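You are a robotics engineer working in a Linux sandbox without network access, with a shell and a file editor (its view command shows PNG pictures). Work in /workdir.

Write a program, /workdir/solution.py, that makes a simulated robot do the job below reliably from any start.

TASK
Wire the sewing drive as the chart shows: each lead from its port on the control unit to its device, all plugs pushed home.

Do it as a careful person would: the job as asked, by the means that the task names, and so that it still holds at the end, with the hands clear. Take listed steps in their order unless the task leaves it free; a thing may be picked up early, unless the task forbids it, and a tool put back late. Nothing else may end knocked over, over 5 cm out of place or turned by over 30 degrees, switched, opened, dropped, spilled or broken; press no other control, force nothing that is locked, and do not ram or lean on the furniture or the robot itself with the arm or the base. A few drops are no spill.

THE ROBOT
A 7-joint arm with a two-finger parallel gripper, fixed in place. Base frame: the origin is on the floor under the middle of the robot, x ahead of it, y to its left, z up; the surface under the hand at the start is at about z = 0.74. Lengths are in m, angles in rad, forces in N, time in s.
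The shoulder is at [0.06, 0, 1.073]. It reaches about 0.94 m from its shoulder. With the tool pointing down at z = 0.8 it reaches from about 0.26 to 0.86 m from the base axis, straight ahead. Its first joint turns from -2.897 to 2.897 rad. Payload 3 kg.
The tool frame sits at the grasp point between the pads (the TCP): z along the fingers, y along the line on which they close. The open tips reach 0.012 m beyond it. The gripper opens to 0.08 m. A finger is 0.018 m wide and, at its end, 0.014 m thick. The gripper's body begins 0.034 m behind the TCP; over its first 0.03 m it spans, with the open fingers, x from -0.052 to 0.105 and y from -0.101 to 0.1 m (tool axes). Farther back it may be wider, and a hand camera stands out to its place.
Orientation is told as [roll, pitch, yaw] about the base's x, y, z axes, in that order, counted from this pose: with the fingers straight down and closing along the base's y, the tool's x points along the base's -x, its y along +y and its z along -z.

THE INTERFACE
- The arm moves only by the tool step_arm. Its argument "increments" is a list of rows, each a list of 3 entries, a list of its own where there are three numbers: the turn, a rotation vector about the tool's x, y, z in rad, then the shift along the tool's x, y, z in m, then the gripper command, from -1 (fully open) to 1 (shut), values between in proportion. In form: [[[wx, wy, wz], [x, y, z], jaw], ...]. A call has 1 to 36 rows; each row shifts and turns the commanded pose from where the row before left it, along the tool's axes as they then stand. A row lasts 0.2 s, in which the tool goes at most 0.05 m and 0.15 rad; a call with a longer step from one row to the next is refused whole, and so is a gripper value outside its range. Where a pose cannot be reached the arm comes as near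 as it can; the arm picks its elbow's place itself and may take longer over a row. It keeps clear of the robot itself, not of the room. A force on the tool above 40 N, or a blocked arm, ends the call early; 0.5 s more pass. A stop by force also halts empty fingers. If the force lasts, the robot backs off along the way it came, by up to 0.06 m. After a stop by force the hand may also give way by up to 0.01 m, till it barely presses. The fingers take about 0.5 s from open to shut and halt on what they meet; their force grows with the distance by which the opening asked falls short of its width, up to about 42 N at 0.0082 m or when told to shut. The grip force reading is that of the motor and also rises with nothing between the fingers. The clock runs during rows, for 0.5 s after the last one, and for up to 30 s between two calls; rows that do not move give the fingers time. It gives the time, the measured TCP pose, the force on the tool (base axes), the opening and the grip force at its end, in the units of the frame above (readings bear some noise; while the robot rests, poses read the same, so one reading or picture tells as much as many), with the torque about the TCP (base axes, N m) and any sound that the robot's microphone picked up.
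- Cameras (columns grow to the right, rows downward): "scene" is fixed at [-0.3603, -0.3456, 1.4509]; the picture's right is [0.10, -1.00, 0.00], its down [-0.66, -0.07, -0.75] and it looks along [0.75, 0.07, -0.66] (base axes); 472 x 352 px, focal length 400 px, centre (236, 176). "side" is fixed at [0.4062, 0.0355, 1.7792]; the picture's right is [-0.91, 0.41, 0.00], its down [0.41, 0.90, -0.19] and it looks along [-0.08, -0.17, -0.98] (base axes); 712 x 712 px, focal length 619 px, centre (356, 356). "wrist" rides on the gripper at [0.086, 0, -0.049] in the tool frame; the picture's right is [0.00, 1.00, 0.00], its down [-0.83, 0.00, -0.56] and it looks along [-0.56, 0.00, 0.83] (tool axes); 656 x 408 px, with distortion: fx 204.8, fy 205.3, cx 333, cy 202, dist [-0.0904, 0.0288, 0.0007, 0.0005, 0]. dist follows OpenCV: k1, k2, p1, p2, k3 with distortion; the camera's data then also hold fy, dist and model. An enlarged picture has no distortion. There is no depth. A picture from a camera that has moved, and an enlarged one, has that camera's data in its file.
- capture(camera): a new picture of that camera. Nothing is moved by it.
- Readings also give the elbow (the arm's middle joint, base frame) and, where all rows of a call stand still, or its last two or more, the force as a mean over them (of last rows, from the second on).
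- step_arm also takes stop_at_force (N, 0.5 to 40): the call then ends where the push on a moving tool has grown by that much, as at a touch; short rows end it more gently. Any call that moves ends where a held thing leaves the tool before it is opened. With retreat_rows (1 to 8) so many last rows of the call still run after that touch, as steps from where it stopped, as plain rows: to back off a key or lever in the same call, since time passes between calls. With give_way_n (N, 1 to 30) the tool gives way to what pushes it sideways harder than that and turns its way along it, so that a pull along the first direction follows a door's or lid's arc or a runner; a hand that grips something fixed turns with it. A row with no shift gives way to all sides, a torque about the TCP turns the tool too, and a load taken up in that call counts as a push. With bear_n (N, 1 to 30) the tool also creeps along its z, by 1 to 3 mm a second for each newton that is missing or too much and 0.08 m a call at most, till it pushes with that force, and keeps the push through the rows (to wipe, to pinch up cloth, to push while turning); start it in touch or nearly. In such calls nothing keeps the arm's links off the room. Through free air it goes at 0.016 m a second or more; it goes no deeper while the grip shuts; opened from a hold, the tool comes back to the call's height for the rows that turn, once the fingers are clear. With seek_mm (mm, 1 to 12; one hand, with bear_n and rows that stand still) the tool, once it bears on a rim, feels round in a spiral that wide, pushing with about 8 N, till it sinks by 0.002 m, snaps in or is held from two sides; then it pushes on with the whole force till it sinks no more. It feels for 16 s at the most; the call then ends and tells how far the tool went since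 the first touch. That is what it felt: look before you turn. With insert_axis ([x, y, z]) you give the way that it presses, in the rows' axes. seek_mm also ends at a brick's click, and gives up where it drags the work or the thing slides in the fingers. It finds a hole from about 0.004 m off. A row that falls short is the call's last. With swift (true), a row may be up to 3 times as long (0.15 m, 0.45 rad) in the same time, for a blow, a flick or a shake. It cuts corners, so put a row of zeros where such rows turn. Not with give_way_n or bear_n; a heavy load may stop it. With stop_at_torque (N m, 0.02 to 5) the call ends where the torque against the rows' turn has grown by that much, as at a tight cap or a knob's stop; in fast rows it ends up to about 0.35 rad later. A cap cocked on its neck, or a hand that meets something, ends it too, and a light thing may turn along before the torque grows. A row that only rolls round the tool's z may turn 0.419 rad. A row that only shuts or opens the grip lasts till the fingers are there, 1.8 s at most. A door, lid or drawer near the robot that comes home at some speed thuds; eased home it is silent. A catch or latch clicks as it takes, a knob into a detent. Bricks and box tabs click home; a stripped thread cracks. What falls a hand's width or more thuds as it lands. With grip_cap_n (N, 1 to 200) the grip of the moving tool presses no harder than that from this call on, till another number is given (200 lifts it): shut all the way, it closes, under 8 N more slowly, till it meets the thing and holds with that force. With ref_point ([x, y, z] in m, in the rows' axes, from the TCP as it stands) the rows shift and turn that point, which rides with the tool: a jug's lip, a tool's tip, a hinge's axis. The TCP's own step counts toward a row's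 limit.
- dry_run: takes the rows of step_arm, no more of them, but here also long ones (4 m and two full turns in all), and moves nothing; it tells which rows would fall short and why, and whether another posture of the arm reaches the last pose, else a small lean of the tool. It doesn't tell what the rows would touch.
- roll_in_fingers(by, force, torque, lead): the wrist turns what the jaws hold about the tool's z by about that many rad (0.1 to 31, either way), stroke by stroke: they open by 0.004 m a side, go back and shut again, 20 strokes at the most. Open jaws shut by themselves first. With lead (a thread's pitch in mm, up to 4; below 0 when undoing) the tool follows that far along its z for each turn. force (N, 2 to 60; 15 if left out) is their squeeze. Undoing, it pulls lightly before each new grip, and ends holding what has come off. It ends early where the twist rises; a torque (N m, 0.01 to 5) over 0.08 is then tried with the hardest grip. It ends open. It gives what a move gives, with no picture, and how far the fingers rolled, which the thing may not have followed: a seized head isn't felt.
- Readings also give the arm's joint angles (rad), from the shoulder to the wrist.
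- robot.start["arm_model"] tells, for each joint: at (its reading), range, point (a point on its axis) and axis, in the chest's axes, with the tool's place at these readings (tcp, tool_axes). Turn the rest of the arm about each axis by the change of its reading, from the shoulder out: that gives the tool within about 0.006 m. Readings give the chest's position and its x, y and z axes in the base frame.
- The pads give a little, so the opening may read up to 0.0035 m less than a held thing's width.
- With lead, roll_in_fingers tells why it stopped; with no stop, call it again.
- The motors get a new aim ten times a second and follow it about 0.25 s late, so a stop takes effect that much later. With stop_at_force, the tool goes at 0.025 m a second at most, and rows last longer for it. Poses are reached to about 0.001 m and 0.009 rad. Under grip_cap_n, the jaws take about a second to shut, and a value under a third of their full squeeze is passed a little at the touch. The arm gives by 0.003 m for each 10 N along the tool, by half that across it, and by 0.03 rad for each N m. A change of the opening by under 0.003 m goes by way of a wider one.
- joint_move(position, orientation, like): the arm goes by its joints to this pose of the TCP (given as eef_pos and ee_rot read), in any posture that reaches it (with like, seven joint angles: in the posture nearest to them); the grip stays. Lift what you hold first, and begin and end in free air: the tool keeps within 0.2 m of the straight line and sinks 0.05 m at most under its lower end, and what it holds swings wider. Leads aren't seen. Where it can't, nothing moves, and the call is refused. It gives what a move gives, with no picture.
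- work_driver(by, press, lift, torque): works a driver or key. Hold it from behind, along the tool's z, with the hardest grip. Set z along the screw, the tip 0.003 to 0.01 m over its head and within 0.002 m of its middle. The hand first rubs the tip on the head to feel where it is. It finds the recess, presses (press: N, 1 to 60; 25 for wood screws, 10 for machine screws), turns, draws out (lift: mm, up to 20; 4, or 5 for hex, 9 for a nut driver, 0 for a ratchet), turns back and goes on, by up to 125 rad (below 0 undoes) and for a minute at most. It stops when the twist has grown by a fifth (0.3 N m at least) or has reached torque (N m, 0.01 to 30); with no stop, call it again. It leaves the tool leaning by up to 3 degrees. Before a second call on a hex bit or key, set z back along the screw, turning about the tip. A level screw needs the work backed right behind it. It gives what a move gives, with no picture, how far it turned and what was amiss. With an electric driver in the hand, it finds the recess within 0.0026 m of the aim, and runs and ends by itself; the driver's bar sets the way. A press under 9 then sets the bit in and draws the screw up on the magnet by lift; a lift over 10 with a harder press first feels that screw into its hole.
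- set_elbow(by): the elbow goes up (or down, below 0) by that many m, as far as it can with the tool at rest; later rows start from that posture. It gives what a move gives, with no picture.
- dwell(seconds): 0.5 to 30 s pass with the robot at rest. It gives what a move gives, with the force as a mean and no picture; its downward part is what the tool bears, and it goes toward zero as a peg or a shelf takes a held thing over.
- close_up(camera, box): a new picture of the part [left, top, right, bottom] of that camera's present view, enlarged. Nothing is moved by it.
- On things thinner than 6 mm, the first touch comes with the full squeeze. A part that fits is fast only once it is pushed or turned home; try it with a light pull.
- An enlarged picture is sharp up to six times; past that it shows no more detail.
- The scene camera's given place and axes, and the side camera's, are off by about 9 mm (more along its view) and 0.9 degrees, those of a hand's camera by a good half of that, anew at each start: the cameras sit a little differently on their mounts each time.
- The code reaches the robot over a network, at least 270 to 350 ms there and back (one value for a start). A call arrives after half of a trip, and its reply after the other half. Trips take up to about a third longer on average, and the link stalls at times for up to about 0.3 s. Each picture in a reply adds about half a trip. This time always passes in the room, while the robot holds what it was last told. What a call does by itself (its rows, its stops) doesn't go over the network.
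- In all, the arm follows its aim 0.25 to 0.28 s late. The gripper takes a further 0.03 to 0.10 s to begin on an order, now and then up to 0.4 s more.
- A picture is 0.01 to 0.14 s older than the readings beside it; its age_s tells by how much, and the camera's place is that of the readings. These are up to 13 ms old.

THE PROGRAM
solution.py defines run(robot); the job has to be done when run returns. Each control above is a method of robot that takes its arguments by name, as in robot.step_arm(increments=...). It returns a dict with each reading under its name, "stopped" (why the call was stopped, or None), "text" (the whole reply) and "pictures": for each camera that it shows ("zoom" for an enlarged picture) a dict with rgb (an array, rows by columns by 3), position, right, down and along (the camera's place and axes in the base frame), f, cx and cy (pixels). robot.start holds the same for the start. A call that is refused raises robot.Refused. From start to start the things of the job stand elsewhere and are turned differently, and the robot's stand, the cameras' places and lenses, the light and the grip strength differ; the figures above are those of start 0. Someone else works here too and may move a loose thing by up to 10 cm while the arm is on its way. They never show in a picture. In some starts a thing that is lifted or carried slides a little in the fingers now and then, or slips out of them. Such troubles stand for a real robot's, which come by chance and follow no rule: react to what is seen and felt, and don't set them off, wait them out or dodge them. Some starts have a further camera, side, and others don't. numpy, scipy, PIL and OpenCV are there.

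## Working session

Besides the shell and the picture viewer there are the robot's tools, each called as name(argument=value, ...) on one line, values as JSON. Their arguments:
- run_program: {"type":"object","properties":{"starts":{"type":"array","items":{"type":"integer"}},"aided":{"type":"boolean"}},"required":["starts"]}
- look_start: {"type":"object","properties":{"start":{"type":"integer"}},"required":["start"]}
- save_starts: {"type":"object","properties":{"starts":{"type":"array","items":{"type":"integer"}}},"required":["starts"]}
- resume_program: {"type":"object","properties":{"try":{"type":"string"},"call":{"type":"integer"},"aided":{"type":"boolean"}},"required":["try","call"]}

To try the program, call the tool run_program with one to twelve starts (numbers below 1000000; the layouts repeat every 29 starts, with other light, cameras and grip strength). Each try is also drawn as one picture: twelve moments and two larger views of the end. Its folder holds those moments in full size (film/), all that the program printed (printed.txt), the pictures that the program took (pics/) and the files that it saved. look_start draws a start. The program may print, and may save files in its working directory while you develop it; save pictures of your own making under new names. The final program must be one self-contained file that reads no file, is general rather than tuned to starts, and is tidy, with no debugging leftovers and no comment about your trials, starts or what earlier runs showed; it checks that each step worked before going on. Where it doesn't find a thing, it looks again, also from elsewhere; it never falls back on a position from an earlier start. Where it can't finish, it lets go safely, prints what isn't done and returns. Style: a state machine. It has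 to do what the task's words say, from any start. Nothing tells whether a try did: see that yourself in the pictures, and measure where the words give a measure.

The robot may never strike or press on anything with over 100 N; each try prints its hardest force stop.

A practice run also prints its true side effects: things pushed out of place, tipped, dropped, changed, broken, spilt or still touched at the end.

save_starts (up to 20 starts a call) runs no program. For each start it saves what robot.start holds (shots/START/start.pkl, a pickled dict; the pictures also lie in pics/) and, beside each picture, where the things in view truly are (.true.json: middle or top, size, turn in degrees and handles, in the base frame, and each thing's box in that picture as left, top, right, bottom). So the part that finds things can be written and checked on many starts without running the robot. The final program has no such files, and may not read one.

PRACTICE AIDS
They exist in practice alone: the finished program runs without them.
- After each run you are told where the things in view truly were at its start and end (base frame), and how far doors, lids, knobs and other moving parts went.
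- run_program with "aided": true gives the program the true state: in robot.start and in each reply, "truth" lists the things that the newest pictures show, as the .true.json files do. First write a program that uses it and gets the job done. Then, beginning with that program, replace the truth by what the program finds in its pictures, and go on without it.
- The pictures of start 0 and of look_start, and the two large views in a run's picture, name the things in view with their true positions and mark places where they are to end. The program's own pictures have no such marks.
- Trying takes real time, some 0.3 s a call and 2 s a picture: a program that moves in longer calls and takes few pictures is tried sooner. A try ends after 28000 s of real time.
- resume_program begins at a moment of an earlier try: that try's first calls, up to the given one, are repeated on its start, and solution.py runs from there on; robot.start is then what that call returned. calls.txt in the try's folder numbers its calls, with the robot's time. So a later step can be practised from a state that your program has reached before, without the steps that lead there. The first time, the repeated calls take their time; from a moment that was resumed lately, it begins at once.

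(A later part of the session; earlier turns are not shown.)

run_program(starts=[203,204,205,206,207,208,209,210,211,212,213,214], aided=true)

```text
start 203: the program ran to its end; ended at 768 s after 382 calls; force stops 0; side effects: none; picture: runs/032_start203/film.png
truly, at the start (base frame, m): green lead middle [0.211, -0.243, 0.743]; green plug middle [0.317, -0.207, 0.748], turned -106.0 degrees; green plug middle [0.281, -0.332, 0.748], turned -106.0 degrees; yellow lead middle [0.423, -0.004, 0.743]; yellow plug middle [0.53, -0.038, 0.748], turned -144.0 degrees; yellow plug middle [0.425, -0.115, 0.748], turned -144.0 degrees; red lead middle [0.037, -0.31, 0.741]; red plug middle [0.143, -0.274, 0.748], turned -106.0 degrees; red plug middle [0.107, -0.399, 0.748], turned -106.0 degrees; blue lead middle [0.367, -0.049, 0.744]; blue plug middle [0.469, -0.097, 0.748], turned -150.0 degrees; blue plug middle [0.354, -0.16, 0.748], turned -151.0 degrees; heel strap middle [0.145, -0.626, 0.771], turned -135.0 degrees; wiring chart middle [0.61, -0.512, 0.873], turned -143.0 degrees; pink footbed middle [0.057, -0.516, 0.762], turned -135.0 degrees
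truly, at the end (base frame, m): green lead middle [0.472, -0.09, 0.767]; green plug middle [0.601, -0.071, 0.776], turned -135.0 degrees; green plug middle [0.453, -0.219, 0.776], turned -135.0 degrees; yellow lead middle [0.298, -0.254, 0.764]; yellow plug middle [0.421, -0.249, 0.776], turned -135.0 degrees; yellow plug middle [0.293, -0.377, 0.776], turned -135.0 degrees; red lead middle [0.403, -0.154, 0.763]; red plug middle [0.531, -0.142, 0.776], turned -134.0 degrees; red plug middle [0.391, -0.281, 0.776], turned -135.0 degrees; blue lead middle [0.232, -0.324, 0.766]; blue plug middle [0.359, -0.311, 0.776], turned -135.0 degrees; blue plug middle [0.218, -0.452, 0.776], turned -135.0 degrees; pink footbed middle [0.057, -0.516, 0.762], turned -135.0 degrees; heel strap middle [0.145, -0.626, 0.771], turned -135.0 degrees; cork midsole middle [-0.007, -0.58, 0.766], turned -135.0 degrees; sole board middle [-0.007, -0.58, 0.75], turned -135.0 degrees
END 8 0 382

start 204: the program ran to its end; ended at 809 s after 399 calls; force stops 0; side effects: none; picture: runs/032_start204/film.png
truly, at the start (base frame, m): green lead middle [0.317, 0.207, 0.743]; green plug middle [0.318, 0.32, 0.748], turned -37.0 degrees; green plug middle [0.428, 0.239, 0.748], turned -40.0 degrees; yellow lead middle [0.252, 0.343, 0.743]; yellow plug middle [0.217, 0.445, 0.748], turned -19.0 degrees; yellow plug middle [0.344, 0.413, 0.748], turned -21.0 degrees; red lead middle [0.48, 0.067, 0.743]; red plug middle [0.554, 0.152, 0.748], turned -77.0 degrees; red plug middle [0.585, 0.026, 0.748], turned -76.0 degrees; blue lead middle [0.267, 0.343, 0.744]; blue plug middle [0.296, 0.455, 0.748], turned -48.0 degrees; blue plug middle [0.374, 0.349, 0.748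], turned -47.0 degrees
truly, at the end (base frame, m): green lead middle [0.266, 0.436, 0.767]; green plug middle [0.248, 0.566, 0.776], turned -45.0 degrees; green plug middle [0.396, 0.418, 0.776], turned -45.0 degrees; yellow lead middle [0.431, 0.264, 0.762]; yellow plug middle [0.425, 0.386, 0.776], turned -45.0 degrees; yellow plug middle [0.554, 0.257, 0.776], turned -45.0 degrees; red lead middle [0.33, 0.368, 0.763]; red plug middle [0.319, 0.495, 0.776], turned -45.0 degrees; red plug middle [0.458, 0.356, 0.776], turned -45.0 degrees; blue lead middle [0.503, 0.196, 0.764]; blue plug middle [0.488, 0.324, 0.776], turned -45.0 degrees; blue plug middle [0.628, 0.183, 0.776], turned -45.0 degrees; pink footbed middle [0.693, 0.021, 0.762], turned -45.0 degrees; heel strap middle [0.802, 0.109, 0.771], turned -45.0 degrees; cork midsole middle [0.757, -0.043, 0.766], turned -45.0 degrees; sole board middle [0.757, -0.042, 0.75], turned -45.0 degrees
END 8 0 399

start 205: the program ran to its end; ended at 779 s after 376 calls; force stops 0; side effects: none; picture: runs/032_start205/film.png
truly, at the start (base frame, m): green lead middle [0.388, 0.219, 0.744]; green plug middle [0.334, 0.319, 0.748], turned -6.0 degrees; green plug middle [0.463, 0.304, 0.748], turned -6.0 degrees; yellow lead middle [0.126, 0.463, 0.743]; yellow plug middle [0.104, 0.573, 0.748], turned -24.0 degrees; yellow plug middle [0.223, 0.519, 0.748], turned -24.0 degrees; red lead middle [0.391, 0.133, 0.745]; red plug middle [0.411, 0.246, 0.748], turned -44.0 degrees; red plug middle [0.5, 0.153, 0.748], turned -43.0 degrees; blue lead middle [0.319, 0.29, 0.743]; blue plug middle [0.294, 0.399, 0.748], turned -23.0 degrees; blue plug middle [0.414, 0.348, 0.748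], turned -23.0 degrees
truly, at the end (base frame, m): green lead middle [0.231, 0.472, 0.765]; green plug middle [0.212, 0.601, 0.776], turned -45.0 degrees; green plug middle [0.36, 0.453, 0.776], turned -45.0 degrees; yellow lead middle [0.395, 0.299, 0.764]; yellow plug middle [0.39, 0.421, 0.776], turned -45.0 degrees; yellow plug middle [0.519, 0.292, 0.776], turned -45.0 degrees; red lead middle [0.295, 0.403, 0.762]; red plug middle [0.283, 0.53, 0.776], turned -45.0 degrees; red plug middle [0.423, 0.391, 0.776], turned -45.0 degrees; blue lead middle [0.466, 0.232, 0.766]; blue plug middle [0.452, 0.359, 0.776], turned -45.0 degrees; blue plug middle [0.593, 0.218, 0.776], turned -45.0 degrees; pink footbed middle [0.657, 0.057, 0.762], turned -45.0 degrees; heel strap middle [0.767, 0.145, 0.771], turned -45.0 degrees; cork midsole middle [0.721, -0.007, 0.766], turned -45.0 degrees; sole board middle [0.721, -0.007, 0.75], turned -45.0 degrees
END 8 0 376

start 206: the program ran to its end; ended at 832 s after 422 calls; force stops 0; side effects: none; picture: runs/032_start206/film.png
truly, at the start (base frame, m): green lead middle [0.294, 0.179, 0.745]; green plug middle [0.273, 0.291, 0.748], turned -24.0 degrees; green plug middle [0.392, 0.237, 0.748], turned -25.0 degrees; yellow lead middle [0.235, 0.286, 0.744]; yellow plug middle [0.186, 0.383, 0.748], turned -12.0 degrees; yellow plug middle [0.316, 0.366, 0.748], turned -11.0 degrees; red lead middle [0.442, 0.052, 0.743]; red plug middle [0.525, 0.128, 0.748], turned -82.0 degrees; red plug middle [0.543, 0.0, 0.748], turned -82.0 degrees; blue lead middle [0.242, 0.236, 0.743]; blue plug middle [0.231, 0.347, 0.748], turned -31.0 degrees; blue plug middle [0.344, 0.281, 0.748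], turned -29.0 degrees; wiring chart middle [0.559, 0.582, 0.873], turned -55.0 degrees
truly, at the end (base frame, m): green lead middle [0.23, 0.401, 0.766]; green plug middle [0.212, 0.531, 0.776], turned -45.0 degrees; green plug middle [0.36, 0.383, 0.776], turned -45.0 degrees; yellow lead middle [0.395, 0.228, 0.761]; yellow plug middle [0.39, 0.35, 0.776], turned -45.0 degrees; yellow plug middle [0.518, 0.222, 0.775], turned -46.0 degrees; red lead middle [0.295, 0.332, 0.763]; red plug middle [0.283, 0.46, 0.776], turned -45.0 degrees; red plug middle [0.422, 0.321, 0.776], turned -45.0 degrees; blue lead middle [0.466, 0.163, 0.764]; blue plug middle [0.452, 0.288, 0.776], turned -45.0 degrees; blue plug middle [0.593, 0.148, 0.776], turned -45.0 degrees; pink footbed middle [0.657, -0.014, 0.762], turned -45.0 degrees; heel strap middle [0.767, 0.074, 0.771], turned -45.0 degrees; cork midsole middle [0.721, -0.078, 0.766], turned -45.0 degrees; sole board middle [0.721, -0.078, 0.75], turned -45.0 degrees
T 279 GRASP_PLUG something lies under the fingers
END 8 1 422

start 207: the program ran to its end; ended at 706 s after 357 calls; force stops 0; side effects: none; picture: runs/032_start207/film.png
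truly, at the start (base frame, m): green lead middle [0.221, 0.25, 0.743]; green plug middle [0.294, 0.329, 0.748], turned -80.0 degrees; green plug middle [0.329, 0.213, 0.748], turned -76.0 degrees; yellow lead middle [0.096, 0.372, 0.745]; yellow plug middle [0.092, 0.482, 0.748], turned -33.0 degrees; yellow plug middle [0.202, 0.413, 0.748], turned -35.0 degrees; red lead middle [0.418, 0.052, 0.743]; red plug middle [0.373, 0.155, 0.748], turned -12.0 degrees; red plug middle [0.501, 0.129, 0.748], turned -12.0 degrees; blue lead middle [0.148, 0.346, 0.744]; blue plug middle [0.168, 0.462, 0.748], turned -38.0 degrees; blue plug middle [0.24, 0.372, 0.748], turned -31.0 degrees; wiring chart middle [0.556, 0.583, 0.873], turned -48.0 degrees
truly, at the end (base frame, m): green lead middle [0.16, 0.472, 0.766]; green plug middle [0.142, 0.602, 0.776], turned -45.0 degrees; green plug middle [0.289, 0.454, 0.776], turned -45.0 degrees; yellow lead middle [0.325, 0.298, 0.765]; yellow plug middle [0.319, 0.421, 0.776], turned -45.0 degrees; yellow plug middle [0.448, 0.293, 0.776], turned -45.0 degrees; red lead middle [0.225, 0.403, 0.761]; red plug middle [0.213, 0.53, 0.775], turned -44.0 degrees; red plug middle [0.352, 0.391, 0.776], turned -45.0 degrees; blue lead middle [0.395, 0.232, 0.767]; blue plug middle [0.382, 0.359, 0.776], turned -45.0 degrees; blue plug middle [0.522, 0.218, 0.776], turned -45.0 degrees; pink footbed middle [0.587, 0.057, 0.762], turned -45.0 degrees; heel strap middle [0.696, 0.145, 0.771], turned -45.0 degrees; cork midsole middle [0.651, -0.007, 0.766], turned -45.0 degrees; sole board middle [0.651, -0.007, 0.75], turned -45.0 degrees
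END 8 0 357

start 208: the program ran to its end; ended at 793 s after 390 calls; force stops 0; side effects: none; picture: runs/032_start208/film.png
truly, at the start (base frame, m): green lead middle [0.413, 0.16, 0.744]; green plug middle [0.379, 0.267, 0.748], turned -17.0 degrees; green plug middle [0.505, 0.229, 0.748], turned -20.0 degrees; yellow lead middle [0.097, 0.492, 0.743]; yellow plug middle [0.162, 0.583, 0.748], turned -71.0 degrees; yellow plug middle [0.204, 0.46, 0.748], turned -71.0 degrees; red lead middle [0.501, 0.131, 0.743]; red plug middle [0.577, 0.216, 0.748], turned -78.0 degrees; red plug middle [0.605, 0.089, 0.748], turned -75.0 degrees; blue lead middle [0.301, 0.209, 0.744]; blue plug middle [0.32, 0.321, 0.748], turned -44.0 degrees; blue plug middle [0.416, 0.219, 0.748], turned -51.0 degrees
truly, at the end (base frame, m): green lead middle [0.266, 0.436, 0.765]; green plug middle [0.248, 0.566, 0.776], turned -45.0 degrees; green plug middle [0.395, 0.418, 0.776], turned -45.0 degrees; yellow lead middle [0.43, 0.263, 0.765]; yellow plug middle [0.425, 0.386, 0.776], turned -45.0 degrees; yellow plug middle [0.554, 0.257, 0.776], turned -45.0 degrees; red lead middle [0.331, 0.367, 0.762]; red plug middle [0.319, 0.495, 0.776], turned -44.0 degrees; red plug middle [0.458, 0.356, 0.776], turned -46.0 degrees; blue lead middle [0.503, 0.195, 0.767]; blue plug middle [0.488, 0.323, 0.777], turned -45.0 degrees; blue plug middle [0.628, 0.183, 0.776], turned -45.0 degrees; pink footbed middle [0.693, 0.021, 0.762], turned -45.0 degrees; heel strap middle [0.802, 0.109, 0.771], turned -45.0 degrees; cork midsole middle [0.757, -0.043, 0.766], turned -45.0 degrees; sole board middle [0.757, -0.042, 0.75], turned -45.0 degrees
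END 8 0 390

start 209: the program ran to its end; ended at 727 s after 358 calls; force stops 0; side effects: none; picture: runs/032_start209/film.png
truly, at the start (base frame, m): green lead middle [0.368, 0.192, 0.743]; green plug middle [0.358, 0.305, 0.748], turned -30.0 degrees; green plug middle [0.47, 0.239, 0.748], turned -30.0 degrees; yellow lead middle [0.076, 0.556, 0.743]; yellow plug middle [0.115, 0.661, 0.748], turned -56.0 degrees; yellow plug middle [0.188, 0.553, 0.748], turned -56.0 degrees; red lead middle [0.471, 0.057, 0.743]; red plug middle [0.476, 0.17, 0.748], turned -37.0 degrees; red plug middle [0.579, 0.091, 0.748], turned -37.0 degrees; blue lead middle [0.193, 0.383, 0.743]; blue plug middle [0.268, 0.466, 0.748], turned -78.0 degrees; blue plug middle [0.295, 0.339, 0.748], turned -78.0 degrees; wiring chart middle [0.599, 0.61, 0.873], turned -46.0 degrees
truly, at the end (base frame, m): green lead middle [0.23, 0.472, 0.766]; green plug middle [0.212, 0.601, 0.776], turned -45.0 degrees; green plug middle [0.36, 0.453, 0.776], turned -45.0 degrees; yellow lead middle [0.396, 0.298, 0.764]; yellow plug middle [0.39, 0.421, 0.776], turned -45.0 degrees; yellow plug middle [0.519, 0.293, 0.776], turned -45.0 degrees; red lead middle [0.295, 0.403, 0.763]; red plug middle [0.283, 0.531, 0.776], turned -45.0 degrees; red plug middle [0.422, 0.391, 0.776], turned -45.0 degrees; blue lead middle [0.466, 0.232, 0.766]; blue plug middle [0.452, 0.359, 0.777], turned -45.0 degrees; blue plug middle [0.593, 0.218, 0.776], turned -45.0 degrees; pink footbed middle [0.657, 0.057, 0.762], turned -45.0 degrees; heel strap middle [0.767, 0.145, 0.771], turned -45.0 degrees; cork midsole middle [0.721, -0.007, 0.766], turned -45.0 degrees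; sole board middle [0.721, -0.007, 0.75], turned -45.0 degrees
END 8 0 358

start 210: the program ran to its end; ended at 713 s after 351 calls; force stops 0; side effects: none; picture: runs/032_start210/film.png
truly, at the start (base frame, m): green lead middle [0.307, 0.193, 0.743]; green plug middle [0.348, 0.298, 0.748], turned -56.0 degrees; green plug middle [0.42, 0.19, 0.748], turned -56.0 degrees; yellow lead middle [0.073, 0.372, 0.743]; yellow plug middle [0.035, 0.477, 0.748], turned -16.0 degrees; yellow plug middle [0.16, 0.442, 0.748], turned -16.0 degrees; red lead middle [0.45, 0.021, 0.743]; red plug middle [0.431, 0.132, 0.748], turned -25.0 degrees; red plug middle [0.549, 0.076, 0.748], turned -25.0 degrees; blue lead middle [0.202, 0.301, 0.743]; blue plug middle [0.213, 0.412, 0.748], turned -42.0 degrees; blue plug middle [0.31, 0.326, 0.748], turned -42.0 degrees
truly, at the end (base frame, m): green lead middle [0.195, 0.436, 0.767]; green plug middle [0.177, 0.566, 0.776], turned -45.0 degrees; green plug middle [0.325, 0.418, 0.776], turned -45.0 degrees; yellow lead middle [0.36, 0.263, 0.764]; yellow plug middle [0.355, 0.386, 0.776], turned -45.0 degrees; yellow plug middle [0.483, 0.257, 0.776], turned -45.0 degrees; red lead middle [0.259, 0.368, 0.763]; red plug middle [0.248, 0.495, 0.776], turned -45.0 degrees; red plug middle [0.387, 0.356, 0.776], turned -46.0 degrees; blue lead middle [0.43, 0.197, 0.766]; blue plug middle [0.417, 0.324, 0.776], turned -45.0 degrees; blue plug middle [0.558, 0.183, 0.776], turned -45.0 degrees; pink footbed middle [0.622, 0.021, 0.762], turned -45.0 degrees; heel strap middle [0.732, 0.109, 0.771], turned -45.0 degrees; cork midsole middle [0.686, -0.043, 0.766], turned -45.0 degrees;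 sole board middle [0.686, -0.042, 0.75], turned -45.0 degrees
END 8 0 351

start 211: the program ran to its end; ended at 820 s after 434 calls; force stops 0; side effects: none; picture: runs/032_start211/film.png
truly, at the start (base frame, m): green lead middle [0.203, -0.249, 0.745]; green plug middle [0.302, -0.252, 0.748], turned -137.0 degrees; green plug middle [0.247, -0.362, 0.748], turned -129.0 degrees; yellow lead middle [0.394, -0.014, 0.743]; yellow plug middle [0.495, -0.062, 0.748], turned -151.0 degrees; yellow plug middle [0.381, -0.125, 0.748], turned -151.0 degrees; red lead middle [0.018, -0.482, 0.743]; red plug middle [0.131, -0.493, 0.748], turned -130.0 degrees; red plug middle [0.046, -0.592, 0.748], turned -130.0 degrees; blue lead middle [0.214, -0.256, 0.743]; blue plug middle [0.293, -0.334, 0.748], turned -169.0 degrees; blue plug middle [0.163, -0.358, 0.748], turned -173.0 degrees; pink footbed middle [-0.05, -0.622, 0.762], turned -135.0 degrees; cork midsole middle [-0.113, -0.686, 0.766], turned -135.0 degrees; heel strap middle [0.039, -0.732, 0.771], turned -135.0 degrees; sole board middle [-0.113, -0.686, 0.75], turned -135.0 degrees
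truly, at the end (base frame, m): green lead middle [0.367, -0.196, 0.77]; green plug middle [0.347, -0.325, 0.776], turned 45.0 degrees; green plug middle [0.495, -0.177, 0.776], turned 45.0 degrees; yellow lead middle [0.192, -0.36, 0.764]; yellow plug middle [0.315, -0.355, 0.776], turned -135.0 degrees; yellow plug middle [0.186, -0.483, 0.776], turned -135.0 degrees; red lead middle [0.297, -0.26, 0.761]; red plug middle [0.424, -0.248, 0.775], turned -135.0 degrees; red plug middle [0.285, -0.387, 0.776], turned -136.0 degrees; blue lead middle [0.125, -0.432, 0.766]; blue plug middle [0.253, -0.417, 0.776], turned -135.0 degrees; blue plug middle [0.112, -0.558, 0.776], turned -135.0 degrees; pink footbed middle [-0.05, -0.622, 0.762], turned -135.0 degrees; heel strap middle [0.039, -0.732, 0.771], turned -135.0 degrees; cork midsole middle [-0.113, -0.686, 0.766], turned -135.0 degrees; sole board middle [-0.113, -0.686, 0.75], turned -135.0 degrees
T 343 GRASP_PLUG something lies under the fingers
END 8 2 434

start 212: the program ran to its end; ended at 702 s after 347 calls; force stops 0; side effects: none; picture: runs/032_start212/film.png
truly, at the start (base frame, m): green lead middle [0.265, 0.264, 0.743]; green plug middle [0.32, 0.363, 0.748], turned -64.0 degrees; green plug middle [0.377, 0.246, 0.748], turned -64.0 degrees; yellow lead middle [0.046, 0.556, 0.743]; yellow plug middle [0.092, 0.657, 0.748], turned -60.0 degrees; yellow plug middle [0.157, 0.544, 0.748], turned -60.0 degrees; red lead middle [0.361, 0.116, 0.743]; red plug middle [0.422, 0.211, 0.748], turned -68.0 degrees; red plug middle [0.471, 0.09, 0.748], turned -68.0 degrees; blue lead middle [0.14, 0.343, 0.743]; blue plug middle [0.147, 0.454, 0.748], turned -40.0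 degrees; blue plug middle [0.248, 0.372, 0.748], turned -40.0 degrees; pink footbed middle [0.587, 0.057, 0.762], turned -45.0 degrees; cork midsole middle [0.651, -0.007, 0.766], turned -45.0 degrees; heel strap middle [0.696, 0.145, 0.771], turned -45.0 degrees; sole board middle [0.651, -0.007, 0.75], turned -45.0 degrees
truly, at the end (base frame, m): green lead middle [0.16, 0.472, 0.766]; green plug middle [0.142, 0.601, 0.776], turned -45.0 degrees; green plug middle [0.289, 0.454, 0.776], turned -45.0 degrees; yellow lead middle [0.324, 0.299, 0.765]; yellow plug middle [0.319, 0.421, 0.776], turned -45.0 degrees; yellow plug middle [0.448, 0.293, 0.776], turned -45.0 degrees; red lead middle [0.224, 0.403, 0.763]; red plug middle [0.213, 0.53, 0.776], turned -45.0 degrees; red plug middle [0.352, 0.391, 0.776], turned -45.0 degrees; blue lead middle [0.395, 0.232, 0.767]; blue plug middle [0.382, 0.359, 0.776], turned -45.0 degrees; blue plug middle [0.522, 0.218, 0.777], turned -45.0 degrees; pink footbed middle [0.587, 0.057, 0.762], turned -45.0 degrees; heel strap middle [0.696, 0.145, 0.771], turned -45.0 degrees; cork midsole middle [0.651, -0.007, 0.766], turned -45.0 degrees; sole board middle [0.651, -0.007, 0.75], turned -45.0 degrees
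END 8 0 347

start 213: the program ran to its end; ended at 1358 s after 645 calls; force stops 1, the hardest at 40 N; side effects: none; picture: runs/032_start213/film.png
truly, at the start (base frame, m): green lead middle [0.235, -0.248, 0.745]; green plug middle [0.345, -0.28, 0.748], turned -141.0 degrees; green plug middle [0.238, -0.362, 0.748], turned -141.0 degrees; yellow lead middle [0.382, 0.036, 0.742]; yellow plug middle [0.49, 0.011, 0.748], turned -139.0 degrees; yellow plug middle [0.392, -0.075, 0.748], turned -139.0 degrees; red lead middle [0.054, -0.325, 0.743]; red plug middle [0.158, -0.37, 0.748], turned -148.0 degrees; red plug middle [0.047, -0.438, 0.748], turned -148.0 degrees; blue lead middle [0.276, -0.224, 0.743]; blue plug middle [0.387, -0.234, 0.748], turned -132.0 degrees; blue plug middle [0.301, -0.332, 0.748], turned -131.0 degrees; pink footbed middle [0.021, -0.551, 0.762], turned -135.0 degrees; heel strap middle [0.109, -0.661, 0.771], turned -135.0 degrees; cork midsole middle [-0.043, -0.615, 0.766], turned -135.0 degrees; instep strap middle [0.062, -0.73, 0.774], turned -135.0 degrees
truly, at the end (base frame, m): green lead middle [0.437, -0.124, 0.765]; green plug middle [0.566, -0.107, 0.776], turned -135.0 degrees; green plug middle [0.418, -0.254, 0.776], turned -135.0 degrees; yellow lead middle [0.299, -0.297, 0.761]; yellow plug middle [0.257, -0.412, 0.775], turned -136.0 degrees; yellow plug middle [0.386, -0.284, 0.776], turned -134.0 degrees; red lead middle [0.371, -0.187, 0.76]; red plug middle [0.495, -0.177, 0.776], turned -134.0 degrees; red plug middle [0.356, -0.316, 0.776], turned -136.0 degrees; blue lead middle [0.198, -0.36, 0.763]; blue plug middle [0.324, -0.346, 0.776], turned -135.0 degrees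; blue plug middle [0.183, -0.487, 0.776], turned -135.0 degrees; pink footbed middle [0.021, -0.551, 0.762], turned -135.0 degrees; heel strap middle [0.109, -0.661, 0.771], turned -135.0 degrees; cork midsole middle [-0.043, -0.615, 0.766], turned -135.0 degrees; sole board middle [-0.042, -0.615, 0.75], turned -135.0 degrees
T 320 CHOOSE the free yellow plug cannot be taken
T 357 GRASP_PLUG the yellow plug was missed
T 392 GRASP_PLUG the yellow plug is no longer where it was
T 401 PINCH_CABLE the yellow lead is no longer where it was
T 410 PINCH_CABLE the yellow lead is no longer where it was
T 440 GRASP_PLUG something lies under the fingers
END 8 7 645

start 214: the program ran to its end; ended at 688 s after 355 calls; force stops 0; side effects: none; picture: runs/032_start214/film.png
truly, at the start (base frame, m): green lead middle [0.2, 0.322, 0.745]; green plug middle [0.162, 0.43, 0.748], turned -15.0 degrees; green plug middle [0.288, 0.393, 0.748], turned -16.0 degrees; yellow lead middle [-0.026, 0.571, 0.743]; yellow plug middle [0.014, 0.675, 0.748], turned -57.0 degrees; yellow plug middle [0.085, 0.567, 0.748], turned -57.0 degrees; red lead middle [0.261, 0.194, 0.743]; red plug middle [0.326, 0.286, 0.748], turned -70.0 degrees; red plug middle [0.37, 0.164, 0.748], turned -70.0 degrees; blue lead middle [0.116, 0.402, 0.743]; blue plug middle [0.137, 0.511, 0.748], turned -47.0 degrees; blue plug middle [0.226, 0.416, 0.748], turned -47.0 degrees
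truly, at the end (base frame, m): green lead middle [0.124, 0.507, 0.767]; green plug middle [0.106, 0.637, 0.776], turned -45.0 degrees; green plug middle [0.254, 0.489, 0.776], turned -45.0 degrees; yellow lead middle [0.289, 0.334, 0.764]; yellow plug middle [0.284, 0.456, 0.776], turned -45.0 degrees; yellow plug middle [0.413, 0.328, 0.776], turned -45.0 degrees; red lead middle [0.19, 0.437, 0.763]; red plug middle [0.177, 0.566, 0.776], turned -45.0 degrees; red plug middle [0.316, 0.427, 0.776], turned -45.0 degrees; blue lead middle [0.36, 0.267, 0.766]; blue plug middle [0.346, 0.394, 0.776], turned -45.0 degrees; blue plug middle [0.487, 0.254, 0.776], turned -45.0 degrees; pink footbed middle [0.551, 0.092, 0.762], turned -45.0 degrees; heel strap middle [0.661, 0.18, 0.771], turned -45.0 degrees; cork midsole middle [0.615, 0.028, 0.766], turned -45.0 degrees; sole board middle [0.615, 0.028, 0.75], turned -45.0 degrees
END 8 0 355
```

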